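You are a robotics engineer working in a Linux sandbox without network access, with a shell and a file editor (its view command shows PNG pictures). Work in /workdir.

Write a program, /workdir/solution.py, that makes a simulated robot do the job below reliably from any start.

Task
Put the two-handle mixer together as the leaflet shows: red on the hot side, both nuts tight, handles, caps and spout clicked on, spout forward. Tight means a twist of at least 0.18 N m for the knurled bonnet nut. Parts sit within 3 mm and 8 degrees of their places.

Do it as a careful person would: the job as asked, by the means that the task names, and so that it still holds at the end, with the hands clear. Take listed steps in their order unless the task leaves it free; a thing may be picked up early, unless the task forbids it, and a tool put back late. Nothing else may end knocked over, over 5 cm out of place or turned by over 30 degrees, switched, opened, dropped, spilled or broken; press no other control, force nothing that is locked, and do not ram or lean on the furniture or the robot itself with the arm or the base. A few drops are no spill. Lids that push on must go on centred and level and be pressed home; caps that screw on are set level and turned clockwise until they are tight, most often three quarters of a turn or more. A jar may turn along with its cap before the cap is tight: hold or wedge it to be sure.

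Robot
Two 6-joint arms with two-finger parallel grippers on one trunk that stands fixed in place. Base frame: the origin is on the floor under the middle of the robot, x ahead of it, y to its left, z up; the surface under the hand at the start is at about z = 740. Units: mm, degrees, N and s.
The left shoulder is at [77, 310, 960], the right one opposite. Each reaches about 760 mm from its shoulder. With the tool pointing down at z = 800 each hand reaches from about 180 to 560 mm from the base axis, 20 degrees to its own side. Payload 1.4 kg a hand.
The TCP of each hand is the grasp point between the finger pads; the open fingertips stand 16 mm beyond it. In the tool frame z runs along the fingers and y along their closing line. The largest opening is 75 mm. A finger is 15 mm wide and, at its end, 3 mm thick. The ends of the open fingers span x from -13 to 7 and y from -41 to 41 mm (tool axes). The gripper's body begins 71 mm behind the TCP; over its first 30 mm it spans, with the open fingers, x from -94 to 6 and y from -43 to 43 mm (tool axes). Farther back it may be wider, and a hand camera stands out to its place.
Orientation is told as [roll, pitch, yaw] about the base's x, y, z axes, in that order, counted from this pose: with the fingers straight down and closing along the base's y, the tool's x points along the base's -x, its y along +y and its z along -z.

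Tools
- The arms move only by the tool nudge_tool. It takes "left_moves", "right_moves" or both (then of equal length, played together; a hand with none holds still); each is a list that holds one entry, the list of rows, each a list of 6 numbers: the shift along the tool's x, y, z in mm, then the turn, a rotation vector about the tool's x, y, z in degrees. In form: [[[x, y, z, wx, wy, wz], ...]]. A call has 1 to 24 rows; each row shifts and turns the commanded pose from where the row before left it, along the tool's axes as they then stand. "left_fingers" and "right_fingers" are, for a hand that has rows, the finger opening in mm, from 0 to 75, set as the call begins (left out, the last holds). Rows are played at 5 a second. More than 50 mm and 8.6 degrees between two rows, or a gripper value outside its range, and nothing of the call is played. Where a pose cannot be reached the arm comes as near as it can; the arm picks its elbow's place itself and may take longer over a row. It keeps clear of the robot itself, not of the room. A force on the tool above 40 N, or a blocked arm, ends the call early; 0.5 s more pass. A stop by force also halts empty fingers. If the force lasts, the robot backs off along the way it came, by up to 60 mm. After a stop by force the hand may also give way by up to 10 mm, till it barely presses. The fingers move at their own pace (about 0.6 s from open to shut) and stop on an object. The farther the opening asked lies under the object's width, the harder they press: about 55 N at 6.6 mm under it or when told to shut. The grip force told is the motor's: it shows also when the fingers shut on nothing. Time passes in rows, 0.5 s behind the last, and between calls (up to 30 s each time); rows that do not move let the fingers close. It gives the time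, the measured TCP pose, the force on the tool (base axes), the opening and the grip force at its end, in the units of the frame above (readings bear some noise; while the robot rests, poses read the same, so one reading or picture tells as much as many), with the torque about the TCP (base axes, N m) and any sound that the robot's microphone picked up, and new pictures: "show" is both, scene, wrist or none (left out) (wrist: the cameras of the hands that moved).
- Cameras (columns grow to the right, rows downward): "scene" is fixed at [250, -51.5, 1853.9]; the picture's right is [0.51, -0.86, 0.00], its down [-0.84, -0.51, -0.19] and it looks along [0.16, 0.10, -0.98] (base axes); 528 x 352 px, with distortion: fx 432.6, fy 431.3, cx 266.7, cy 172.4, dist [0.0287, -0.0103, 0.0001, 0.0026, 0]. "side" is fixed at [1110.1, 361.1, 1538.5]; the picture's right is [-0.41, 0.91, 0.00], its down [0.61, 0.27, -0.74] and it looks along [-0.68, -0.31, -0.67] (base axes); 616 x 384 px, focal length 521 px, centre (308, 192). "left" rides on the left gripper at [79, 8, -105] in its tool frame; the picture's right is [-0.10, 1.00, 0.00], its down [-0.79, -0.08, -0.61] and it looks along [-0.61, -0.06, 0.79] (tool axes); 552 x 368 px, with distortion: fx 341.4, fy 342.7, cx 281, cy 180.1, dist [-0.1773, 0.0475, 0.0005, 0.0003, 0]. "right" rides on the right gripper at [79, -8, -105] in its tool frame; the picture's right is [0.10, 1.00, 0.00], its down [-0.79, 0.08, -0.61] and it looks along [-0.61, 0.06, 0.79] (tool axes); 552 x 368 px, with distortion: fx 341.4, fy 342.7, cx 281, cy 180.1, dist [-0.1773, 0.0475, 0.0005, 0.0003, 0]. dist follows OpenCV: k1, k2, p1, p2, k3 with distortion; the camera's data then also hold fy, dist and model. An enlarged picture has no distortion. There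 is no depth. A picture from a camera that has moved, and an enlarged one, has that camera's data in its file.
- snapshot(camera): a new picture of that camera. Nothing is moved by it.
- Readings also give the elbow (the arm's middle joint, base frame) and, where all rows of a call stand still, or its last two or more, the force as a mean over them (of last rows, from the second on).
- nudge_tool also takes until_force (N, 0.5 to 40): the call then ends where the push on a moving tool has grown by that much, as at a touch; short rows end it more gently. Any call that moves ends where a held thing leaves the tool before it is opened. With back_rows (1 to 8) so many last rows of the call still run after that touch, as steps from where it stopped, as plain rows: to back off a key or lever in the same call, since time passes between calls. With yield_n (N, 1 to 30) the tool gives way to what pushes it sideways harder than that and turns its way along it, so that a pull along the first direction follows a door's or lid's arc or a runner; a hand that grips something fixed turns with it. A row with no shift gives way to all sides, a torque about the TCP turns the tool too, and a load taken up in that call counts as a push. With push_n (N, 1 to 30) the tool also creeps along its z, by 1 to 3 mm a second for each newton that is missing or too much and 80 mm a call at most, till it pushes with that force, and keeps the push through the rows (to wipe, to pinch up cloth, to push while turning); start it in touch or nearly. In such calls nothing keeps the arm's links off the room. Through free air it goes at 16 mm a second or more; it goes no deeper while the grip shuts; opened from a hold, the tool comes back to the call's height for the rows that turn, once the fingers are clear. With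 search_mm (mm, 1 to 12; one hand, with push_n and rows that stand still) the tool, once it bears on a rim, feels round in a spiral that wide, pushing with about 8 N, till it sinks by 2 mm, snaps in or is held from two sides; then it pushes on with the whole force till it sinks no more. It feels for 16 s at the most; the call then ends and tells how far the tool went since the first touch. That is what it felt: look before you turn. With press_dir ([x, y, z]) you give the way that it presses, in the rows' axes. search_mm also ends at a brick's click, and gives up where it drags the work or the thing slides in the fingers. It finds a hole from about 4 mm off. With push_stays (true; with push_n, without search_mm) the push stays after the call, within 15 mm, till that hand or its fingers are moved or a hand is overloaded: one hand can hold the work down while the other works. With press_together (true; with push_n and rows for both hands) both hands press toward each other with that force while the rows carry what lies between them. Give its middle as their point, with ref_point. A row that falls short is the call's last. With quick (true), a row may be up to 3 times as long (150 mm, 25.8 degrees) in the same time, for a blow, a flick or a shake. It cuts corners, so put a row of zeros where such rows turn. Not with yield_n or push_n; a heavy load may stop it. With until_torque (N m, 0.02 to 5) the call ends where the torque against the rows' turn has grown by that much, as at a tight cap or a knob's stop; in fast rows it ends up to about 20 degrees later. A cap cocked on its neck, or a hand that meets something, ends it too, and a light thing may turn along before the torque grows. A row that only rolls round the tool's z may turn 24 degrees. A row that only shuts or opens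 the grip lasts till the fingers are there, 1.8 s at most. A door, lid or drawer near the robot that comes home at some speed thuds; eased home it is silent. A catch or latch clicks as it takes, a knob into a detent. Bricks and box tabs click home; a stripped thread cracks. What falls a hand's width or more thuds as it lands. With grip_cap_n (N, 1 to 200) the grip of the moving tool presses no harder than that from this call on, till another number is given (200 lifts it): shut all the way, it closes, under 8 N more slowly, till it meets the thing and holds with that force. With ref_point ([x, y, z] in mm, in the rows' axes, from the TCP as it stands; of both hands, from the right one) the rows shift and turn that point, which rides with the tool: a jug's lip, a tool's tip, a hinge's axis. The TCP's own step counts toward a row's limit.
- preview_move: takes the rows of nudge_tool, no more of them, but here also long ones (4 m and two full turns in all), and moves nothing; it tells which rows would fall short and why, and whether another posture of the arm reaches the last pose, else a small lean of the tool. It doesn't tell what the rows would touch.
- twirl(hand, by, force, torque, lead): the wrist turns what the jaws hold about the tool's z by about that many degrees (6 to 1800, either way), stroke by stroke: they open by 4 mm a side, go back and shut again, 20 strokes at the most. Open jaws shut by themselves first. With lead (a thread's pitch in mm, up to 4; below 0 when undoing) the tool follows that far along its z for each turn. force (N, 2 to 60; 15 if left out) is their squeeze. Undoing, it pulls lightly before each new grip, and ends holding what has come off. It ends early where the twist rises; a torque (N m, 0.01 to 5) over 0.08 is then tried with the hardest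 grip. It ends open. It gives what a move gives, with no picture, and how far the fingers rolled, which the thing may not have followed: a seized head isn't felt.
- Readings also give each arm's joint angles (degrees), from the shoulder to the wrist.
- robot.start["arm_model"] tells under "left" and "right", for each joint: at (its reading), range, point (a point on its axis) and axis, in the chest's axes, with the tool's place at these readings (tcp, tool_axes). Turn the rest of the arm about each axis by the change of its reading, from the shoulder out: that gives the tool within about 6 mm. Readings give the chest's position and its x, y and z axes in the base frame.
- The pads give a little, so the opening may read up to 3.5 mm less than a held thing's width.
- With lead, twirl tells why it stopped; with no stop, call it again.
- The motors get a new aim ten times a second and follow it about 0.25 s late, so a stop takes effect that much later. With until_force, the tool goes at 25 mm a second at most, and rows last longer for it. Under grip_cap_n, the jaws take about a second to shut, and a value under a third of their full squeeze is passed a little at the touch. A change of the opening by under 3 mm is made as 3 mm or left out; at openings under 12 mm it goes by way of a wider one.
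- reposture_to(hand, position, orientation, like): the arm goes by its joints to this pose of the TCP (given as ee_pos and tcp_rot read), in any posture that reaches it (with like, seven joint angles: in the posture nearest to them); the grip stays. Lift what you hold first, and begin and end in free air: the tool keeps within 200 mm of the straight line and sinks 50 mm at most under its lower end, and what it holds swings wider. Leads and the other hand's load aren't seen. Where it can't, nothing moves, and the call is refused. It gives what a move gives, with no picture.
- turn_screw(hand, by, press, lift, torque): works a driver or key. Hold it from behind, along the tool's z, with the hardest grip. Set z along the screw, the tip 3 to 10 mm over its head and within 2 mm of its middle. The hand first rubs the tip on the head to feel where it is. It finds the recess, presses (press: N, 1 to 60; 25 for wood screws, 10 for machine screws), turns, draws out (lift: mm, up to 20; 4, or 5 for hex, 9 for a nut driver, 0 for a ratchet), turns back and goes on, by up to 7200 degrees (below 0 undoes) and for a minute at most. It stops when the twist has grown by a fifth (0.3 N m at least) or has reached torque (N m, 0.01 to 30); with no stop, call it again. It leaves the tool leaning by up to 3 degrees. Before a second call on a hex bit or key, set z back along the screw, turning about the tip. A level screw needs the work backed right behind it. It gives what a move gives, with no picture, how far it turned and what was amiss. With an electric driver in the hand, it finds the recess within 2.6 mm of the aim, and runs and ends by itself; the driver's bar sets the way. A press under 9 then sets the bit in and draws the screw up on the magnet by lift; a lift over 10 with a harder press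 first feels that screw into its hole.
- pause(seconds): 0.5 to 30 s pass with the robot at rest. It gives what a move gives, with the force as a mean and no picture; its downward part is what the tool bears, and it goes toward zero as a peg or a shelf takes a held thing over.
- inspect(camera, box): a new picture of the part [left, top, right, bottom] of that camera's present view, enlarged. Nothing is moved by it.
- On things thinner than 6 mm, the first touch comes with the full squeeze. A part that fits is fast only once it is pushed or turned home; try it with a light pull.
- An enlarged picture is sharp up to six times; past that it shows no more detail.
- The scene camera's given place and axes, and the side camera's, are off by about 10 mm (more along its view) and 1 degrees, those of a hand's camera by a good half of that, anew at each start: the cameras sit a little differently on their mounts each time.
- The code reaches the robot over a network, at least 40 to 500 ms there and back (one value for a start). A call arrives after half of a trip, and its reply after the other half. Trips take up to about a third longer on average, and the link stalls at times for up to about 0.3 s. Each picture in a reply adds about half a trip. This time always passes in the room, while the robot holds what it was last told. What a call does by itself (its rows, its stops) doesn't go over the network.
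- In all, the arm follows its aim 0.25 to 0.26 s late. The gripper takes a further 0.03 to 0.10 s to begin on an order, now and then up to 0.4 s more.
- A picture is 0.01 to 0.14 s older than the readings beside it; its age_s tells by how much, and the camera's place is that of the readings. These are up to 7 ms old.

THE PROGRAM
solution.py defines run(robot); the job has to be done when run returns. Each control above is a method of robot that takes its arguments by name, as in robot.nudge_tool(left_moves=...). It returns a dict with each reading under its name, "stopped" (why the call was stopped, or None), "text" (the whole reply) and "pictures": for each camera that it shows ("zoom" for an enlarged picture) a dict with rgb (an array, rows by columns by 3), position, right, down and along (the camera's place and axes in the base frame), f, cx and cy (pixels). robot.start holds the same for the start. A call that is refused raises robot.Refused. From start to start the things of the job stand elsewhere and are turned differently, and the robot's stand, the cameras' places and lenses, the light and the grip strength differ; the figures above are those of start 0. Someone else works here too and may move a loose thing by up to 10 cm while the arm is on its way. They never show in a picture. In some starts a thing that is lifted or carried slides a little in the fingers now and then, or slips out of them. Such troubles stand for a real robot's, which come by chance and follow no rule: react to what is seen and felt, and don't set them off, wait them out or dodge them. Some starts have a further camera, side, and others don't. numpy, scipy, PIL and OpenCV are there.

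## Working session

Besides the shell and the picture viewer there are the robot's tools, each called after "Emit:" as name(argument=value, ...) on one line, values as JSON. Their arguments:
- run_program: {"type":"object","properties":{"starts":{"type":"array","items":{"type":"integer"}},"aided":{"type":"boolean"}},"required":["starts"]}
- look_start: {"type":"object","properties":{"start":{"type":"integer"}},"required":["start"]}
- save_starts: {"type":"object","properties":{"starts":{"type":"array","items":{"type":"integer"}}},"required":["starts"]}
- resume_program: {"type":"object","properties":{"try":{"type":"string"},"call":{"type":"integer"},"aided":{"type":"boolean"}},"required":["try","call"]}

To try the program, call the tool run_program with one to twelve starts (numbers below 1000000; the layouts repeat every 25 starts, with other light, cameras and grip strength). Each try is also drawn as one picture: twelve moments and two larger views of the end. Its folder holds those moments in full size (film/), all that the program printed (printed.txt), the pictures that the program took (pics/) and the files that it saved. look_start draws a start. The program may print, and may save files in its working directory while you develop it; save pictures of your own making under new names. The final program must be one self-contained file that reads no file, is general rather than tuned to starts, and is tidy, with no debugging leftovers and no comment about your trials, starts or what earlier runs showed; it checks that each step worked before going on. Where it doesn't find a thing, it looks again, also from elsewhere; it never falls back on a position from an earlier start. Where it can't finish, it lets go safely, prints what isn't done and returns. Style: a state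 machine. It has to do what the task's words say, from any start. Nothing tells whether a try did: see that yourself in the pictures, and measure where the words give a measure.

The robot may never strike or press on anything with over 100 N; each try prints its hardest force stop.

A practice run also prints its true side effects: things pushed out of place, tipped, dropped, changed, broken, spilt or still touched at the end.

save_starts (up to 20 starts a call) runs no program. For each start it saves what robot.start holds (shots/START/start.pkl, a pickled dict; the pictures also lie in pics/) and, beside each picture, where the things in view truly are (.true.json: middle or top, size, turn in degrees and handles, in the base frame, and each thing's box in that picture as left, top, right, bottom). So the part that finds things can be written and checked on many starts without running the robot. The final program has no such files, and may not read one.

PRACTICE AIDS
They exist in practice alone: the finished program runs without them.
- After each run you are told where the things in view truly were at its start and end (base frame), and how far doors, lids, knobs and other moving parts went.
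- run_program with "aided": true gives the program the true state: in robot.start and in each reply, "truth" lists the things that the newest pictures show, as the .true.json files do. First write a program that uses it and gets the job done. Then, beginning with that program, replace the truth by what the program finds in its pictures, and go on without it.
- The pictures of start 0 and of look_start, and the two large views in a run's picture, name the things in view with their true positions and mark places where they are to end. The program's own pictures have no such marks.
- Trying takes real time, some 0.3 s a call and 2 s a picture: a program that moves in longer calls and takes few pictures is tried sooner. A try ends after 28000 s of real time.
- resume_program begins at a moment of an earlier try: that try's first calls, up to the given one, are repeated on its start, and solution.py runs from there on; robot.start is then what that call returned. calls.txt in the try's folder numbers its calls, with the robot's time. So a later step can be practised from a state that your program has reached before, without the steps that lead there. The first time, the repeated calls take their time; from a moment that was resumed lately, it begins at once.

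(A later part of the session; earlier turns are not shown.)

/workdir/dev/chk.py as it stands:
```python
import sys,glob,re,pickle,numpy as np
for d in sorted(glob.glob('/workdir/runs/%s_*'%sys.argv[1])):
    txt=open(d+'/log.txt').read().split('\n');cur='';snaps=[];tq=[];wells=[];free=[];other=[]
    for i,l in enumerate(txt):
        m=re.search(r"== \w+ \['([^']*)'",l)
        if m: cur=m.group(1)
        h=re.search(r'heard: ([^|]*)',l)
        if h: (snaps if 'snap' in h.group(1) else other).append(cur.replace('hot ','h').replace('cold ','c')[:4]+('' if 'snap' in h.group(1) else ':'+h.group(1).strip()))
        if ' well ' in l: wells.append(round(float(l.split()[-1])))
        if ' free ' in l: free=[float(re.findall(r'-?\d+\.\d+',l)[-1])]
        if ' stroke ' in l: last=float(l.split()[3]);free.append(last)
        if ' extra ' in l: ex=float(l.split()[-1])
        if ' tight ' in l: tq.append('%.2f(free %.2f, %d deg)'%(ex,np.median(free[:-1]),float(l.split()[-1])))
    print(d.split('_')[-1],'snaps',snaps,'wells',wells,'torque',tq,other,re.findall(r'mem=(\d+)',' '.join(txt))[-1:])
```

Emit:
run_program(starts=[215,332,258,375,342,335,367,379,345,390])

```text
start 215: the program ran to its end; ended at 1845 s after 1144 calls; force stops 0; side effects: none; picture: runs/067_start215/film.png
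truly, at the start (base frame, mm): faucet body middle [561.0, 20.0, 783.0], turned -90.0 degrees; rubber seat middle [378.0, 168.0, 745.0], turned -157.0 degrees; hot cartridge middle [600.0, 280.0, 775.0], turned -90.0 degrees; cover bell middle [525.0, 340.0, 768.0], turned -90.0 degrees; rubber seat middle [445.0, -330.0, 749.0], turned -90.0 degrees; cold cartridge middle [600.0, -265.0, 775.0], turned -90.0 degrees; cover bell middle [525.0, -210.0, 768.0], turned -90.0 degrees; drain lift rod middle [600.0, 210.0, 794.0], turned -90.0 degrees; knurled bonnet nut middle [444.0, 261.0, 752.0], turned -10.0 degrees; red banded handle middle [512.0, 222.0, 759.0], turned 114.0 degrees; hot index cap middle [304.0, 412.0, 748.0], turned -157.0 degrees; knurled bonnet nut middle [424.0, -257.0, 752.0], turned -13.0 degrees; blue banded handle middle [525.0, -290.0, 759.0], turned -90.0 degrees; cold index cap middle [296.0, -166.0, 748.0], turned 82.0 degrees; faucet spout middle [564.0, -335.0, 801.0], turned -90.0 degrees; faucet fittings tray middle [525.0, -270.0, 754.0], turned -90.0 degrees
truly, at the end (base frame, mm): faucet body middle [310.0, 9.0, 783.0], turned -95.0 degrees; rubber seat middle [317.0, 85.0, 797.0], turned -170.0 degrees; hot cartridge middle [317.0, 84.0, 833.0], turned -135.0 degrees; cover bell middle [317.0, 85.0, 816.0], turned -136.0 degrees; rubber seat middle [303.0, -67.0, 797.0], turned -90.0 degrees; cold cartridge middle [304.0, -67.0, 833.0], turned -45.0 degrees; cover bell middle [304.0, -68.0, 816.0], turned -59.0 degrees; drain lift rod middle [333.0, 7.0, 842.0], turned -110.0 degrees; knurled bonnet nut middle [317.0, 84.0, 827.0], turned -46.0 degrees; red banded handle middle [317.0, 84.0, 864.0], turned 85.0 degrees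; hot index cap middle [317.0, 84.0, 881.0], turned 128.0 degrees; knurled bonnet nut middle [304.0, -67.0, 827.0], turned 25.0 degrees; blue banded handle middle [304.0, -67.0, 864.0], turned -119.0 degrees; cold index cap middle [304.0, -67.0, 881.0], turned 99.0 degrees; faucet spout middle [276.0, 12.0, 850.0], turned -96.0 degrees; faucet fittings tray middle [522.0, -269.0, 754.0], turned -90.0 degrees
Trouble: the left hand was stopped on its way.
The mixer is put together.
calls 1144 real 2804 s cpu 162

start 332: the program ran to its end; ended at 1522 s after 1212 calls; force stops 0; side effects: none; picture: runs/067_start332/film.png
truly, at the start (base frame, mm): faucet body middle [519.0, -95.0, 783.0], turned 18.0 degrees; rubber seat middle [425.0, 136.0, 749.0], turned 63.0 degrees; hot cartridge middle [600.0, 180.0, 775.0], turned -90.0 degrees; cover bell middle [525.0, 240.0, 768.0], turned -90.0 degrees; rubber seat middle [445.0, -430.0, 749.0], turned -90.0 degrees; cold cartridge middle [600.0, -365.0, 775.0], turned -90.0 degrees; cover bell middle [525.0, -310.0, 768.0], turned -90.0 degrees; drain lift rod middle [600.0, 110.0, 794.0], turned -90.0 degrees; knurled bonnet nut middle [382.0, 61.0, 748.0], turned 120.0 degrees; red banded handle middle [531.0, 92.0, 759.0], turned -70.0 degrees; hot index cap middle [330.0, 312.0, 748.0], turned 46.0 degrees; knurled bonnet nut middle [450.0, -370.0, 752.0], turned -90.0 degrees; blue banded handle middle [525.0, -390.0, 759.0], turned -90.0 degrees; cold index cap middle [384.0, -348.0, 748.0], turned -13.0 degrees; faucet spout middle [564.0, -435.0, 801.0], turned -90.0 degrees; faucet fittings tray middle [525.0, -370.0, 754.0], turned -90.0 degrees
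truly, at the end (base frame, mm): faucet body middle [281.0, -10.0, 783.0], turned -89.0 degrees; rubber seat middle [280.0, 66.0, 797.0], turned 12.0 degrees; hot cartridge middle [280.0, 66.0, 833.0], turned -125.0 degrees; cover bell middle [281.0, 66.0, 816.0], turned -140.0 degrees; rubber seat middle [283.0, -86.0, 797.0], turned 10.0 degrees; cold cartridge middle [283.0, -85.0, 833.0], turned -50.0 degrees; cover bell middle [282.0, -86.0, 816.0], turned -50.0 degrees; drain lift rod middle [305.0, -10.0, 842.0], turned -105.0 degrees; knurled bonnet nut middle [280.0, 66.0, 827.0], turned 127.0 degrees; red banded handle middle [280.0, 66.0, 864.0], turned -44.0 degrees; hot index cap middle [280.0, 66.0, 881.0], turned -4.0 degrees; knurled bonnet nut middle [283.0, -86.0, 827.0], turned -43.0 degrees; blue banded handle middle [283.0, -85.0, 864.0], turned -125.0 degrees; cold index cap middle [283.0, -85.0, 881.0], turned 43.0 degrees; faucet spout middle [247.0, -10.0, 850.0], turned -89.0 degrees; faucet fittings tray middle [522.0, -369.0, 754.0], turned -90.0 degrees
The mixer is put together.
calls 1212 real 2312 s cpu 150

start 258: the program ran to its end; ended at 1644 s after 1209 calls; force stops 0; side effects: none; picture: runs/067_start258/film.png
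truly, at the start (base frame, mm): faucet body middle [532.0, 11.0, 783.0], turned -82.0 degrees; rubber seat middle [375.0, 165.0, 745.0], turned 30.0 degrees; hot cartridge middle [618.0, 285.0, 775.0], turned -93.0 degrees; cover bell middle [546.0, 349.0, 768.0], turned -93.0 degrees; rubber seat middle [445.0, -330.0, 749.0], turned -90.0 degrees; cold cartridge middle [600.0, -265.0, 775.0], turned -90.0 degrees; cover bell middle [525.0, -210.0, 768.0], turned -90.0 degrees; drain lift rod middle [613.0, 215.0, 794.0], turned -93.0 degrees; knurled bonnet nut middle [453.0, 277.0, 752.0], turned 80.0 degrees; red banded handle middle [546.0, 200.0, 759.0], turned -170.0 degrees; hot index cap middle [453.0, 378.0, 752.0], turned 22.0 degrees; knurled bonnet nut middle [383.0, -297.0, 748.0], turned -100.0 degrees; blue banded handle middle [525.0, -290.0, 759.0], turned -90.0 degrees; cold index cap middle [464.0, -235.0, 752.0], turned 40.0 degrees; faucet spout middle [564.0, -335.0, 801.0], turned -90.0 degrees; faucet fittings tray middle [525.0, -270.0, 754.0], turned -90.0 degrees
truly, at the end (base frame, mm): faucet body middle [308.0, -7.0, 783.0], turned -87.0 degrees; rubber seat middle [304.0, 69.0, 797.0], turned 13.0 degrees; hot cartridge middle [304.0, 68.0, 833.0], turned -143.0 degrees; cover bell middle [304.0, 69.0, 816.0], turned -140.0 degrees; rubber seat middle [312.0, -83.0, 797.0], turned -95.0 degrees; cold cartridge middle [312.0, -84.0, 833.0], turned -47.0 degrees; cover bell middle [313.0, -84.0, 816.0], turned -62.0 degrees; drain lift rod middle [333.0, -7.0, 842.0], turned -105.0 degrees; knurled bonnet nut middle [304.0, 69.0, 827.0], turned 24.0 degrees; red banded handle middle [304.0, 68.0, 864.0], turned -143.0 degrees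; hot index cap middle [304.0, 68.0, 881.0], turned -38.0 degrees; knurled bonnet nut middle [312.0, -83.0, 827.0], turned -65.0 degrees; blue banded handle middle [312.0, -84.0, 864.0], turned -122.0 degrees; cold index cap middle [312.0, -84.0, 881.0], turned 68.0 degrees; faucet spout middle [274.0, -9.0, 850.0], turned -87.0 degrees; faucet fittings tray middle [523.0, -270.0, 754.0], turned -90.0 degrees
The mixer is put together.
calls 1209 real 2511 s cpu 160

start 375: the program ran to its end; ended at 1694 s after 1164 calls; force stops 0; side effects: none; picture: runs/067_start375/film.png
truly, at the start (base frame, mm): faucet body middle [537.0, -52.0, 783.0], turned -128.0 degrees; rubber seat middle [442.0, 146.0, 749.0], turned -10.0 degrees; hot cartridge middle [600.0, 230.0, 775.0], turned -90.0 degrees; cover bell middle [525.0, 290.0, 768.0], turned -90.0 degrees; rubber seat middle [445.0, -380.0, 749.0], turned -90.0 degrees; cold cartridge middle [600.0, -315.0, 775.0], turned -90.0 degrees; cover bell middle [525.0, -260.0, 768.0], turned -90.0 degrees; drain lift rod middle [600.0, 160.0, 794.0], turned -90.0 degrees; knurled bonnet nut middle [441.0, 205.0, 752.0], turned 18.0 degrees; red banded handle middle [529.0, 220.0, 759.0], turned 28.0 degrees; hot index cap middle [459.0, 366.0, 748.0], turned 37.0 degrees; knurled bonnet nut middle [383.0, -313.0, 748.0], turned 151.0 degrees; blue banded handle middle [525.0, -340.0, 759.0], turned -90.0 degrees; cold index cap middle [465.0, -280.0, 752.0], turned 140.0 degrees; faucet spout middle [564.0, -385.0, 801.0], turned -90.0 degrees; faucet tray middle [525.0, 230.0, 754.0], turned -90.0 degrees
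truly, at the end (base frame, mm): faucet body middle [296.0, -3.0, 783.0], turned -94.0 degrees; rubber seat middle [300.0, 72.0, 797.0], turned 8.0 degrees; hot cartridge middle [300.0, 72.0, 833.0], turned -134.0 degrees; cover bell middle [300.0, 73.0, 816.0], turned -134.0 degrees; rubber seat middle [291.0, -79.0, 797.0], turned 14.0 degrees; cold cartridge middle [291.0, -79.0, 833.0], turned -43.0 degrees; cover bell middle [291.0, -80.0, 816.0], turned -44.0 degrees; drain lift rod middle [318.0, -4.0, 842.0], turned -109.0 degrees; knurled bonnet nut middle [300.0, 73.0, 827.0], turned -19.0 degrees; red banded handle middle [300.0, 72.0, 864.0], turned -30.0 degrees; hot index cap middle [300.0, 72.0, 881.0], turned -67.0 degrees; knurled bonnet nut middle [291.0, -79.0, 827.0], turned -171.0 degrees; blue banded handle middle [291.0, -79.0, 864.0], turned -118.0 degrees; cold index cap middle [291.0, -79.0, 881.0], turned -173.0 degrees; faucet spout middle [261.0, -1.0, 850.0], turned -93.0 degrees; faucet fittings tray middle [522.0, -319.0, 754.0], turned -91.0 degrees
The mixer is put together.
calls 1164 real 2578 s cpu 152

start 342: the program ran to its end; ended at 1805 s after 1189 calls; force stops 0; side effects: none; picture: runs/067_start342/film.png
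truly, at the start (base frame, mm): faucet body middle [500.0, 67.0, 783.0], turned -85.0 degrees; rubber seat middle [382.0, 187.0, 745.0], turned 121.0 degrees; hot cartridge middle [604.0, 335.0, 775.0], turned -93.0 degrees; cover bell middle [533.0, 399.0, 768.0], turned -93.0 degrees; rubber seat middle [445.0, -280.0, 749.0], turned -90.0 degrees; cold cartridge middle [600.0, -215.0, 775.0], turned -90.0 degrees; cover bell middle [525.0, -160.0, 768.0], turned -90.0 degrees; drain lift rod middle [600.0, 265.0, 794.0], turned -93.0 degrees; knurled bonnet nut middle [444.0, 316.0, 752.0], turned 3.0 degrees; red banded handle middle [526.0, 254.0, 759.0], turned -77.0 degrees; hot index cap middle [261.0, 344.0, 748.0], turned 106.0 degrees; knurled bonnet nut middle [380.0, -183.0, 748.0], turned 176.0 degrees; blue banded handle middle [525.0, -240.0, 759.0], turned -90.0 degrees; cold index cap middle [424.0, -125.0, 752.0], turned -31.0 degrees; faucet spout middle [564.0, -285.0, 801.0], turned -90.0 degrees; faucet fittings tray middle [525.0, -220.0, 754.0], turned -90.0 degrees
truly, at the end (base frame, mm): faucet body middle [292.0, 1.0, 783.0], turned -87.0 degrees; hot cartridge middle [288.0, 77.0, 833.0], turned -142.0 degrees; cover bell middle [288.0, 78.0, 816.0], turned -156.0 degrees; cold cartridge middle [295.0, -74.0, 833.0], turned -49.0 degrees; cover bell middle [296.0, -74.0, 816.0], turned -92.0 degrees; drain lift rod middle [317.0, 1.0, 842.0], turned -123.0 degrees; knurled bonnet nut middle [288.0, 77.0, 827.0], turned -55.0 degrees; red banded handle middle [288.0, 77.0, 864.0], turned -50.0 degrees; hot index cap middle [288.0, 77.0, 881.0], turned 13.0 degrees; knurled bonnet nut middle [296.0, -74.0, 827.0], turned -165.0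 degrees; blue banded handle middle [295.0, -74.0, 864.0], turned -122.0 degrees; cold index cap middle [295.0, -74.0, 881.0], turned -18.0 degrees; faucet spout middle [257.0, 0.0, 850.0], turned -87.0 degrees; faucet tray middle [529.0, 340.0, 754.0], turned -93.0 degrees; faucet fittings tray middle [522.0, -219.0, 754.0], turned -90.0 degrees
Trouble: the cold bell is not where it was.
The mixer is put together.
calls 1189 real 2705 s cpu 162

start 335: the program ran to its end; ended at 1540 s after 1170 calls; force stops 0; side effects: none; picture: runs/067_start335/film.png
truly, at the start (base frame, mm): faucet body middle [527.0, 17.0, 783.0], turned -102.0 degrees; rubber seat middle [385.0, 189.0, 745.0], turned -92.0 degrees; hot cartridge middle [606.0, 278.0, 775.0], turned -91.0 degrees; cover bell middle [532.0, 339.0, 768.0], turned -91.0 degrees; rubber seat middle [445.0, -332.0, 749.0], turned -87.0 degrees; cold cartridge middle [597.0, -260.0, 775.0], turned -87.0 degrees; cover bell middle [519.0, -208.0, 768.0], turned -87.0 degrees; drain lift rod middle [605.0, 208.0, 794.0], turned -91.0 degrees; knurled bonnet nut middle [378.0, 283.0, 748.0], turned -65.0 degrees; red banded handle middle [530.0, 259.0, 759.0], turned -91.0 degrees; hot index cap middle [374.0, 426.0, 748.0], turned 28.0 degrees; knurled bonnet nut middle [466.0, -248.0, 752.0], turned 4.0 degrees; blue banded handle middle [523.0, -288.0, 759.0], turned -87.0 degrees; cold index cap middle [423.0, -191.0, 752.0], turned 7.0 degrees; faucet spout middle [564.0, -331.0, 801.0], turned -87.0 degrees; faucet tray middle [531.0, 279.0, 754.0], turned -91.0 degrees
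truly, at the end (base frame, mm): faucet body middle [301.0, 7.0, 783.0], turned -95.0 degrees; rubber seat middle [307.0, 83.0, 797.0], turned -119.0 degrees; hot cartridge middle [307.0, 83.0, 833.0], turned -135.0 degrees; cover bell middle [308.0, 82.0, 816.0], turned -135.0 degrees; rubber seat middle [295.0, -68.0, 797.0], turned 17.0 degrees; cold cartridge middle [295.0, -68.0, 833.0], turned -43.0 degrees; cover bell middle [296.0, -68.0, 816.0], turned -57.0 degrees; drain lift rod middle [324.0, 4.0, 842.0], turned -111.0 degrees; knurled bonnet nut middle [307.0, 83.0, 827.0], turned -120.0 degrees; red banded handle middle [307.0, 83.0, 864.0], turned -150.0 degrees; hot index cap middle [307.0, 83.0, 881.0], turned -56.0 degrees; knurled bonnet nut middle [295.0, -68.0, 827.0], turned 71.0 degrees; blue banded handle middle [295.0, -68.0, 864.0], turned -117.0 degrees; cold index cap middle [295.0, -68.0, 881.0], turned 38.0 degrees; faucet spout middle [267.0, 10.0, 850.0], turned -94.0 degrees; faucet fittings tray middle [520.0, -268.0, 754.0], turned -88.0 degrees
Trouble: the hot cap is not where it was.
The mixer is put together.
calls 1170 real 2337 s cpu 156

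start 367: the program ran to its end; ended at 1684 s after 1157 calls; force stops 0; side effects: none; picture: runs/067_start367/film.png
truly, at the start (base frame, mm): faucet body middle [500.0, 67.0, 783.0], turned -85.0 degrees; rubber seat middle [382.0, 187.0, 745.0], turned 121.0 degrees; hot cartridge middle [604.0, 335.0, 775.0], turned -93.0 degrees; cover bell middle [533.0, 399.0, 768.0], turned -93.0 degrees; rubber seat middle [445.0, -280.0, 749.0], turned -90.0 degrees; cold cartridge middle [600.0, -215.0, 775.0], turned -90.0 degrees; cover bell middle [525.0, -160.0, 768.0], turned -90.0 degrees; drain lift rod middle [600.0, 265.0, 794.0], turned -93.0 degrees; knurled bonnet nut middle [444.0, 315.0, 752.0], turned 3.0 degrees; red banded handle middle [526.0, 254.0, 759.0], turned -77.0 degrees; hot index cap middle [261.0, 343.0, 748.0], turned 106.0 degrees; knurled bonnet nut middle [380.0, -183.0, 748.0], turned 176.0 degrees; blue banded handle middle [525.0, -240.0, 759.0], turned -90.0 degrees; cold index cap middle [424.0, -125.0, 752.0], turned -31.0 degrees; faucet spout middle [564.0, -285.0, 801.0], turned -90.0 degrees; faucet tray middle [529.0, 339.0, 754.0], turned -93.0 degrees
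truly, at the end (base frame, mm): faucet body middle [303.0, -2.0, 783.0], turned -76.0 degrees; hot cartridge middle [285.0, 71.0, 833.0], turned -141.0 degrees; cover bell middle [284.0, 72.0, 816.0], turned -152.0 degrees; rubber seat middle [322.0, -76.0, 797.0], turned -90.0 degrees; cold cartridge middle [322.0, -76.0, 833.0], turned -45.0 degrees; cover bell middle [322.0, -75.0, 816.0], turned -61.0 degrees; drain lift rod middle [324.0, 2.0, 842.0], turned -112.0 degrees; knurled bonnet nut middle [285.0, 71.0, 827.0], turned -50.0 degrees; red banded handle middle [285.0, 71.0, 864.0], turned -48.0 degrees; hot index cap middle [285.0, 71.0, 881.0], turned 15.0 degrees; knurled bonnet nut middle [322.0, -76.0, 827.0], turned -163.0 degrees; blue banded handle middle [322.0, -76.0, 864.0], turned -121.0 degrees; cold index cap middle [322.0, -76.0, 881.0], turned -15.0 degrees; faucet spout middle [270.0, -11.0, 850.0], turned -76.0 degrees; faucet tray middle [529.0, 340.0, 754.0], turned -93.0 degrees; faucet fittings tray middle [524.0, -220.0, 754.0], turned -90.0 degrees
The mixer is put together.
calls 1157 real 2550 s cpu 148

start 379: the program ran to its end; ended at 2083 s after 1210 calls; force stops 0; side effects: none; picture: runs/067_start379/film.png
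truly, at the start (base frame, mm): faucet body middle [508.0, -144.0, 783.0], turned 15.0 degrees; rubber seat middle [505.0, 190.0, 749.0], turned 108.0 degrees; hot cartridge middle [600.0, 180.0, 775.0], turned -90.0 degrees; cover bell middle [525.0, 240.0, 768.0], turned -90.0 degrees; rubber seat middle [445.0, -430.0, 749.0], turned -90.0 degrees; cold cartridge middle [600.0, -365.0, 775.0], turned -90.0 degrees; cover bell middle [525.0, -310.0, 768.0], turned -90.0 degrees; drain lift rod middle [600.0, 110.0, 794.0], turned -90.0 degrees; knurled bonnet nut middle [289.0, 105.0, 748.0], turned -28.0 degrees; red banded handle middle [498.0, 118.0, 759.0], turned 121.0 degrees; hot index cap middle [336.0, 259.0, 748.0], turned 42.0 degrees; knurled bonnet nut middle [444.0, -336.0, 752.0], turned -78.0 degrees; blue banded handle middle [525.0, -390.0, 759.0], turned -90.0 degrees; cold index cap middle [381.0, -325.0, 748.0], turned -26.0 degrees; faucet spout middle [564.0, -435.0, 801.0], turned -90.0 degrees; faucet fittings tray middle [525.0, -370.0, 754.0], turned -90.0 degrees
truly, at the end (base frame, mm): faucet body middle [326.0, -64.0, 783.0], turned -89.0 degrees; hot cartridge middle [325.0, 13.0, 833.0], turned -125.0 degrees; cover bell middle [325.0, 13.0, 816.0], turned -138.0 degrees; rubber seat middle [328.0, -140.0, 797.0], turned -1.0 degrees; cold cartridge middle [329.0, -139.0, 833.0], turned -58.0 degrees; cover bell middle [329.0, -139.0, 816.0], turned -58.0 degrees; drain lift rod middle [351.0, -64.0, 842.0], turned -103.0 degrees; knurled bonnet nut middle [324.0, 12.0, 827.0], turned -43.0 degrees; red banded handle middle [325.0, 13.0, 864.0], turned 117.0 degrees; hot index cap middle [325.0, 13.0, 881.0], turned 8.0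 degrees; knurled bonnet nut middle [328.0, -139.0, 827.0], turned -24.0 degrees; blue banded handle middle [329.0, -139.0, 864.0], turned -133.0 degrees; cold index cap middle [329.0, -139.0, 881.0], turned 6.0 degrees; faucet spout middle [292.0, -64.0, 850.0], turned -89.0 degrees; faucet fittings tray middle [522.0, -368.0, 754.0], turned -90.0 degrees
The mixer is put together.
calls 1210 real 3000 s cpu 161

start 345: the program ran to its end; ended at 1774 s after 1247 calls; force stops 0; side effects: none; picture: runs/067_start345/film.png
truly, at the start (base frame, mm): faucet body middle [521.0, -73.0, 783.0], turned 47.0 degrees; rubber seat middle [376.0, 102.0, 745.0], turned -23.0 degrees; hot cartridge middle [600.0, 180.0, 775.0], turned -90.0 degrees; cover bell middle [525.0, 240.0, 768.0], turned -90.0 degrees; rubber seat middle [445.0, -430.0, 749.0], turned -90.0 degrees; cold cartridge middle [600.0, -365.0, 775.0], turned -90.0 degrees; cover bell middle [525.0, -310.0, 768.0], turned -90.0 degrees; drain lift rod middle [600.0, 110.0, 794.0], turned -90.0 degrees; knurled bonnet nut middle [293.0, 200.0, 748.0], turned 154.0 degrees; red banded handle middle [512.0, 154.0, 759.0], turned 81.0 degrees; hot index cap middle [370.0, 236.0, 748.0], turned -109.0 degrees; knurled bonnet nut middle [383.0, -335.0, 748.0], turned 7.0 degrees; blue banded handle middle [525.0, -390.0, 759.0], turned -90.0 degrees; cold index cap middle [466.0, -240.0, 748.0], turned 147.0 degrees; faucet spout middle [564.0, -435.0, 801.0], turned -90.0 degrees; faucet fittings tray middle [525.0, -370.0, 754.0], turned -90.0 degrees
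truly, at the end (base frame, mm): faucet body middle [282.0, -9.0, 783.0], turned -88.0 degrees; rubber seat middle [278.0, 66.0, 797.0], turned -44.0 degrees; hot cartridge middle [279.0, 67.0, 833.0], turned -123.0 degrees; cover bell middle [279.0, 67.0, 816.0], turned -137.0 degrees; rubber seat middle [284.0, -85.0, 797.0], turned 11.0 degrees; cold cartridge middle [285.0, -85.0, 833.0], turned -48.0 degrees; cover bell middle [285.0, -86.0, 816.0], turned -47.0 degrees; drain lift rod middle [305.0, -9.0, 842.0], turned -103.0 degrees; knurled bonnet nut middle [279.0, 67.0, 827.0], turned 128.0 degrees; red banded handle middle [279.0, 67.0, 864.0], turned 37.0 degrees; hot index cap middle [279.0, 67.0, 881.0], turned -142.0 degrees; knurled bonnet nut middle [285.0, -85.0, 827.0], turned 27.0 degrees; blue banded handle middle [285.0, -85.0, 864.0], turned -123.0 degrees; cold index cap middle [285.0, -85.0, 881.0], turned 115.0 degrees; faucet spout middle [247.0, -10.0, 850.0], turned -88.0 degrees; faucet fittings tray middle [522.0, -368.0, 754.0], turned -90.0 degrees
Trouble: the hot handle is not where it was.
The mixer is put together.
calls 1247 real 2647 s cpu 171

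start 390: the program ran to its end; ended at 1411 s after 1140 calls; force stops 0; side effects: none; picture: runs/067_start390/film.png
truly, at the start (base frame, mm): faucet body middle [561.0, 20.0, 783.0], turned -90.0 degrees; rubber seat middle [378.0, 168.0, 745.0], turned -157.0 degrees; hot cartridge middle [600.0, 280.0, 775.0], turned -90.0 degrees; cover bell middle [525.0, 340.0, 768.0], turned -90.0 degrees; rubber seat middle [445.0, -330.0, 749.0], turned -90.0 degrees; cold cartridge middle [600.0, -265.0, 775.0], turned -90.0 degrees; cover bell middle [525.0, -210.0, 768.0], turned -90.0 degrees; drain lift rod middle [600.0, 210.0, 794.0], turned -90.0 degrees; knurled bonnet nut middle [444.0, 261.0, 752.0], turned -10.0 degrees; red banded handle middle [512.0, 222.0, 759.0], turned 114.0 degrees; hot index cap middle [304.0, 412.0, 748.0], turned -157.0 degrees; knurled bonnet nut middle [424.0, -257.0, 752.0], turned -13.0 degrees; blue banded handle middle [525.0, -290.0, 759.0], turned -90.0 degrees; cold index cap middle [296.0, -166.0, 748.0], turned 82.0 degrees; faucet spout middle [564.0, -335.0, 801.0], turned -90.0 degrees; faucet fittings tray middle [525.0, -270.0, 754.0], turned -90.0 degrees
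truly, at the end (base frame, mm): faucet body middle [309.0, 4.0, 783.0], turned -93.0 degrees; hot cartridge middle [314.0, 79.0, 833.0], turned -133.0 degrees; cover bell middle [313.0, 80.0, 816.0], turned -134.0 degrees; rubber seat middle [305.0, -73.0, 797.0], turned -87.0 degrees; cold cartridge middle [305.0, -72.0, 833.0], turned -44.0 degrees; cover bell middle [305.0, -73.0, 816.0], turned -58.0 degrees; drain lift rod middle [332.0, 2.0, 842.0], turned -108.0 degrees; knurled bonnet nut middle [314.0, 80.0, 827.0], turned -77.0 degrees; red banded handle middle [314.0, 79.0, 864.0], turned 87.0 degrees; hot index cap middle [314.0, 79.0, 881.0], turned 130.0 degrees; knurled bonnet nut middle [305.0, -72.0, 827.0], turned 24.0 degrees; blue banded handle middle [305.0, -72.0, 864.0], turned -118.0 degrees; cold index cap middle [305.0, -72.0, 881.0], turned 114.0 degrees; faucet spout middle [275.0, 5.0, 850.0], turned -92.0 degrees; faucet tray middle [524.0, 279.0, 754.0], turned -90.0 degrees; faucet fittings tray middle [522.0, -270.0, 754.0], turned -91.0 degrees
The mixer is put together.
calls 1140 real 2218 s cpu 143
```

```bash
cd /workdir; python3 dev/chk.py 067; grep -n -B8 -A6 "stopped on its way" runs/067_start215/log.txt | cut -c1-330; rm -rf runs/067_*/pics
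```

```text
start215 snaps ['hhan', 'chan', 'hcap', 'ccap', 'spou'] wells [33, 1, 38, 0] torque ['0.45(free 0.08, 1092 deg)', '0.42(free 0.09, 1095 deg)'] [] ['291']
start258 snaps ['hhan', 'chan', 'hcap', 'ccap', 'spou'] wells [57, 1, 42, 1] torque ['0.43(free 0.11, 1096 deg)', '0.42(free 0.11, 1093 deg)'] [] ['339']
start332 snaps ['hhan', 'chan', 'hcap', 'ccap', 'spou'] wells [29, 0, 34, 1] torque ['0.49(free 0.11, 1097 deg)', '0.41(free 0.10, 1092 deg)'] [] ['289']
start335 snaps ['hhan', 'chan', 'hcap', 'ccap', 'spou'] wells [42, 1, 47, 1] torque ['0.39(free 0.09, 1093 deg)', '0.45(free 0.10, 1091 deg)'] [] ['281']
start342 snaps ['hhan', 'chan', 'hcap', 'ccap', 'spou'] wells [44, 1, 49, 1] torque ['0.47(free 0.10, 1091 deg)', '0.45(free 0.12, 1105 deg)'] [] ['289']
start345 snaps ['hhan', 'chan', 'hcap', 'ccap', 'spou'] wells [28, 1, 29, 1] torque ['0.42(free 0.09, 1090 deg)', '0.44(free 0.10, 1104 deg)'] [] ['288']
start367 snaps ['hhan', 'chan', 'hcap', 'ccap', 'spou'] wells [27, 1, 36, 1] torque ['0.40(free 0.08, 1092 deg)', '0.42(free 0.10, 1099 deg)'] [] ['295']
start375 snaps ['hhan', 'chan', 'hcap', 'ccap', 'spou'] wells [50, 0, 34, 1] torque ['0.42(free 0.12, 1090 deg)', '0.43(free 0.08, 1091 deg)'] [] ['288']
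start379 snaps ['hhan', 'chan', 'hcap', 'ccap', 'spou'] wells [25, 0, 34, 1] torque ['0.46(free 0.09, 1091 deg)', '0.40(free 0.11, 1100 deg)'] [] ['289']
start390 snaps ['hhan', 'chan', 'hcap', 'ccap', 'spou'] wells [24, 1, 25, 0] torque ['0.47(free 0.11, 1094 deg)', '0.45(free 0.09, 1096 deg)'] [] ['286']
286-368    settle 1 [-0.9  1.2  1.2] [ 0.2  0.5 -0.2 -0.1  0.2  0.2]
287-369    settle 0 [-0.1  0.4  0.9] [ 0.2  0.5 -0.2 -0.1  0.2  0.2]
288-370    shut 31.9 54.8
289-371    lift 5.0 [-2.11  0.39 -4.58] [-0.5 -0.2 -0.8]
290-372    lift 10.0 [-2.78  0.91 -7.07] [ 4.4 -1.2 -4. ]
291-373    lift 15.0 [ 0.39 -0.29 -6.82] [ 6.2  0.9 -2.8]
292-373 == OFFER ['hot nut'] t=571 real=725 cpu=62 mem=281
293-   [374] nudge_tool: stopped in row 5 (left hand): the held thing left the tool; the commanded pose is now the measured one
294:Trouble: the left hand was stopped on its way.
295-374 == RECOVER ['hot nut'] t=573 real=728 cpu=62 mem=281
296-374 == SURVEY ['hot nut'] t=573 real=728 cpu=62 mem=281
297-393   see body 0.49 sz:0.49 | sz:0.49 moved [ 0. -0.  0.  0.  0.  0.]
298-393     fits handle h0.79@510,219 c0.75@522,-293 h0.47@524,338 c0.42@521,-282
299-393     fits cap c0.83@295,-167 h0.77@305,408 h0.51@597,275 c0.49@596,-268
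300-393     fits bell 0.82@524,337 0.71@522,-213 0.41@511,222 0.37@447,259
```

```bash
cd /workdir && sed -n 80,179p src/e_arm.py; cat src/h_body.py
```

```text
            self.belief.fade(self.play, np.exp(-np.abs(joints - self.joints).max() / 25) * np.ones(6), self.PLAY)
        self.joints, self.load = joints, self.linkage.weight(joints)
        self.gap = float(self.value("finger_gap"))

    def bend(self, state, load):
        return state[self.offsets] + state[self.play] + (self.SAG + state[self.sag]) * load

    def at(self, state):
        return shift(*state[self.stand]) @ self.linkage.forward(self.joints + self.bend(state, self.load))[0]

    def depends(self):
        return {*self.offsets, *self.sag[1:5], *self.stand, *self.play}

    @property
    def T(self):
        return self.at(self.belief.mean)

    def joints_for(self, T):
        joints = self.linkage.solve(shift(*-self.belief.mean[self.stand]) @ T)[0]
        return joints - self.bend(self.belief.mean, self.linkage.weight(joints))

    def room(self, T):
        """By how much a true pose stays within reach."""
        joints, room = self.linkage.solve(shift(*-self.belief.mean[self.stand]) @ T)
        joints = joints - self.belief.mean[self.offsets]
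        return min(room, (joints - Linkage.LOW).min(), (Linkage.HIGH - joints).min())

    def facing(self, place):
        return bearing(np.asarray(place)[:2] - self.linkage.foot[:2])

    def command_for(self, T, push=None, point=None):
        """The command under which the hand stays at T while it exerts push (force, torque) at point."""
        joints = self.joints_for(T) + self.lag
        if push is not None:
            torques = self.linkage.jacobian(joints, T[:3, 3] if point is None else point) @ push
            joints = joints + torques * (1 / Linkage.STIFFNESS + self.SAG)
        return self.linkage.forward(joints)[0]

    def drive(self, commands, fingers=None, show=None, **options):
        """Plays commands, one a row. Gives the last reply; its "stopped" tells of any early end."""
        for first in range(0, len(commands), 24):
            chunk = commands[first:first + 24]
            rows = [untwist(inverse(a) @ b).round(4).tolist() for a, b in zip([self.command] + chunk, chunk)]
            arguments = {f"{self.name}_moves": [rows], **options}
            if fingers is not None:
                arguments[f"{self.name}_fingers"] = float(np.clip(fingers, 0, 75))
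            if show and first + 24 >= len(commands):
                arguments["show"] = show
            reply = self.link("nudge_tool", **arguments)
            self.command = chunk[-1]
            if not reply["stopped"] and "out of reach" in reply["text"]:
                reply["stopped"] = "out of reach"
            if reply["stopped"]:
                self.command, self.lag, self.adrift = self.reading, np.zeros(6), True
                break
        return reply

    def anchor(self):
        """Rows count from the commanded pose, which a stop leaves only roughly known. This sets it anew, in free air."""
        self.command, self.adrift = self.reading, False
        self.link("reposture_to", hand=self.name, position=self.value("ee_pos").tolist(),
                  orientation=self.value("tcp_rot").tolist(), like=self.value("joint angles").tolist())

    def swing(self, A, B):
        """Some poses on the way from A to B along which all joints turn evenly, and so stay inside their limits."""
        stand = shift(*self.belief.mean[self.stand])
        a, b = (self.linkage.solve(inverse(stand) @ T)[0] for T in (A, B))
        return [stand @ self.linkage.forward(joints)[0] for joints in np.linspace(a, b, int(np.abs(b - a).max() / 20) + 2)[1:-1]] + [B]

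    def move(self, *targets, step=25, turn=8, rest=0, push=None, point=None, **options):
        """Goes straight from pose to pose; a pose given twice is not cut short."""
        commands = [self.command]
        for T in targets:
            commands += between(commands[-1], self.command_for(T, push, point), step, turn)
        return self.drive(commands[1:] + [commands[-1]] * rest, **options)

    def stay(self, rows=3, **options):
        return self.drive([self.command] * rows, **options)

    def miss(self, T, point=(0, 0, 0)):
        """How far a point of the hand lies from where the pose T would put it."""
        return apply(self.T, point) - apply(T, point)

    def trim(self, T, point, gain):
        """Works off a small sideways miss with the wrist, which sticks less than the big joints."""
        levers = 1000 * self.linkage.jacobian(self.joints, apply(self.reading, point))[3:5, :2]
        self.lag[3:5] -= gain * np.degrees(np.linalg.solve(levers.T, self.miss(T, point)[:2])).clip(-0.8, 0.8)

    def settle(self, T, point, across=0.5, upright=1.5, tries=8):
        """Works against the joints' friction till a point of the hand is where the pose T puts it."""
        for count in range(tries + 1):
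            miss = self.miss(T, point)
            if length(miss[:2]) < across and abs(miss[2]) < upright or count == tries:
                dbg('settle', count, miss.round(1), self.lag.round(1))
                return miss
            if length(miss[:2]) < 3 and abs(miss[2]) < upright:
                self.trim(T, point, 0.9)
            else:
                self.lag = np.clip(self.lag + 0.7 * (self.joints_for(T) - self.joints), -2.5, 2.5)
            self.move(T, step=3, rest=1)


# ---------------------------------------------------------------- drawing the body near

WORKPLACE = np.array([300.0, 0.0])
FACING = -90.0


def grasp_pose(T, height, yaw, lean):
    """The hand's pose that puts its fingertips on a thing's axis at some height."""
    R = aim(yaw, lean)
    return pose(R, apply(T, (0, 0, height)) - 16 * R[:, 2])


class Hauler:
    """Slides the heavy body over the table, round the loose parts, and turns it to face the robot."""

    def __init__(self, bench):
        self.bench, self.body = bench, bench.things["body"]

    @property
    def place(self):
        T = self.body.T
        return np.array([T[0, 3], T[1, 3], bearing(T[:3, 0])])

    @property
    def ready(self):
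        x, y, yaw = self.place
        return 230 < x < 365 and abs(y) < 130 and abs(wrap(yaw - FACING)) < 15

    def crowding(self, places, yaw):
        """For each place, the cost of the body standing there."""
        points = np.concatenate([apply(thing.T, thing.shape.edges[::3, :3]) for thing in self.bench.things.values()
                                 if thing is not self.body and thing.parent is None])
        points = points[points[:, 2] < TABLE + 40, :2]
        local = np.abs((points - places[:, None]) @ rot((0, 0, yaw))[:2, :2]) - (125, 56)
        gap = (length(local.clip(0)) + local.max(2).clip(None, 0)).min(1)
        return (30 - gap).clip(0) ** 2 / 20

    def plan(self):
        """The way to a place near the robot where there is room to turn, and the angle to turn by."""
        x, y, yaw = self.place
        xs, ys = np.arange(max(x, 340), 244, -10), y + np.arange(-250, 251, 10)
        cost, came = np.abs(ys - y) * 5, []
        turns = [wrap(FACING - yaw)] + ([wrap(FACING - yaw) - 360 * np.sign(wrap(FACING - yaw))] if abs(wrap(FACING - yaw)) > 150 else [])
        best = (np.inf,)
        for row, at in enumerate(xs):
            places = np.c_[np.full(len(ys), at), ys]
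            steps = cost + 0.01 * (ys[:, None] - ys) ** 2 + 1e6 * (np.abs(ys[:, None] - ys) > 21)
            came.append(steps.argmin(1))
            cost = steps.min(1) + self.crowding(places, yaw)
            for turn in turns if at < 341 else []:
                sweep = np.max([self.crowding(places, yaw + u * turn) for u in np.linspace(0, 1, 10)], 0)
                total = cost + 3 * sweep + 3 * self.crowding(places, FACING) + 0.02 * length(places - WORKPLACE) ** 2
                if total.min() < best[0]:
                    best = total.min(), row, total.argmin(), turn
        _, last, column, turn = best
        way = []
        for row in range(last, -1, -1):
            way.insert(0, (xs[row], ys[column], yaw))
            column = came[row][column]
        return np.array(way), turn

    def choose_hold(self, way, holds, height, gap):
        """The best of some (yaw, lean) for either hand to take the body along a way."""
        best, T = (-np.inf, None), self.body.T
        for arm in self.bench.arms.values():
            for yaw, lean in [] if self.bench.carried(arm) else holds:
                hold = grasp_pose(T, height, yaw, lean)
                along = [flat(x, y, TABLE, turned) @ inverse(T) @ hold for x, y, turned in (way[len(way) // 2], way[-1])]
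                room = min(arm.room(each) for each in [hold, hold @ shift(z=-40)] + along)
                if room > 8 and FIXTURES.distance(apply(along[-1], hand_shape(gap, arm.side).skin[::9])).min() > 10:
                    clear = self.bench.clearance(arm, [hold, hold @ shift(z=-15)], gap).min()
                    worth = 4 * min(clear, 5) + 0.3 * min(room, 30) - 0.2 * lean - 0.05 * abs(wrap(yaw - arm.facing(T[:3, 3])))
                    if worth > best[0] and clear > -4:
                        best = worth, (arm, inverse(T) @ hold)
        if best[1] is None:
            raise Trouble("the body is out of reach")
        return best[1]

    def slide(self, arm, way):
        """Takes the gripped body along a way, bearing some of its weight and pushing just as hard as its friction asks."""
        grip, push, stops = inverse(self.body.T) @ arm.T, np.array([0, 0, 5, 0, 0, 0.0]), 0
        for x, y, yaw in way:
            for _ in range(8):
                reply = arm.move(flat(x, y, TABLE, yaw) @ grip, push=push, point=self.body.T[:3, 3] + 30 * UP, step=12)
                behind = np.array([x, y, yaw]) - self.place
                behind[2] = wrap(behind[2])
                push[[0, 1, 5]] += (0.2, 0.2, 0.05) * behind
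                stops += bool(reply["stopped"])
                dbg('slide', self.place.round(1), behind.round(1), push.round(2), self.body.T[2, 3].round(1), arm.value('contact_force'), arm.gap)
                if stops > 2 or arm.gap < 20 or length(push[:2]) > 20 or abs(push[5]) > 2.2:
                    return
                if length(behind[:2]) < 7 and abs(behind[2]) < 5:
                    break

    def shove(self, way, holds, height, gap):
        bench, body = self.bench, self.body
        arm, grip = self.choose_hold(way, holds, height, gap)
        bench.park(bench.other(arm))
        bench.close_in(arm, body, lambda: body.T @ grip, gap)
        arm.stay(4, fingers=0, grip_cap_n=200)
        body.hand_over(arm, np.zeros(6))
        try:
            self.slide(arm, way)
        finally:
            x, y, yaw = self.place
            body.put(None, flat(x, y, TABLE, yaw), [4, 4, 0, 0, 0, 8])
        arm.move(arm.T, rest=2)
        arm.stay(3, fingers=gap)
        arm.move(arm.T @ shift(z=-60))

    def draw_near(self):
        way, turn = self.plan()
        self.shove(way, [(yaw, lean) for yaw in range(-120, 121, 10) for lean in range(0, 46, 8)], 58, 50)

    def square_up(self):
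        way, turn = self.plan()
        turn /= math.ceil(abs(turn) / 100 + 1e-6)
        start, end = self.place, way[-1] + (0, 0, turn)
        way = np.linspace(start, end, math.ceil(max(abs(turn) / 6, length(end[:2] - start[:2]) / 10)) + 1)
        self.shove(way, [(start[2] + 180 * k, 0) for k in range(2)], 41, 75)
```

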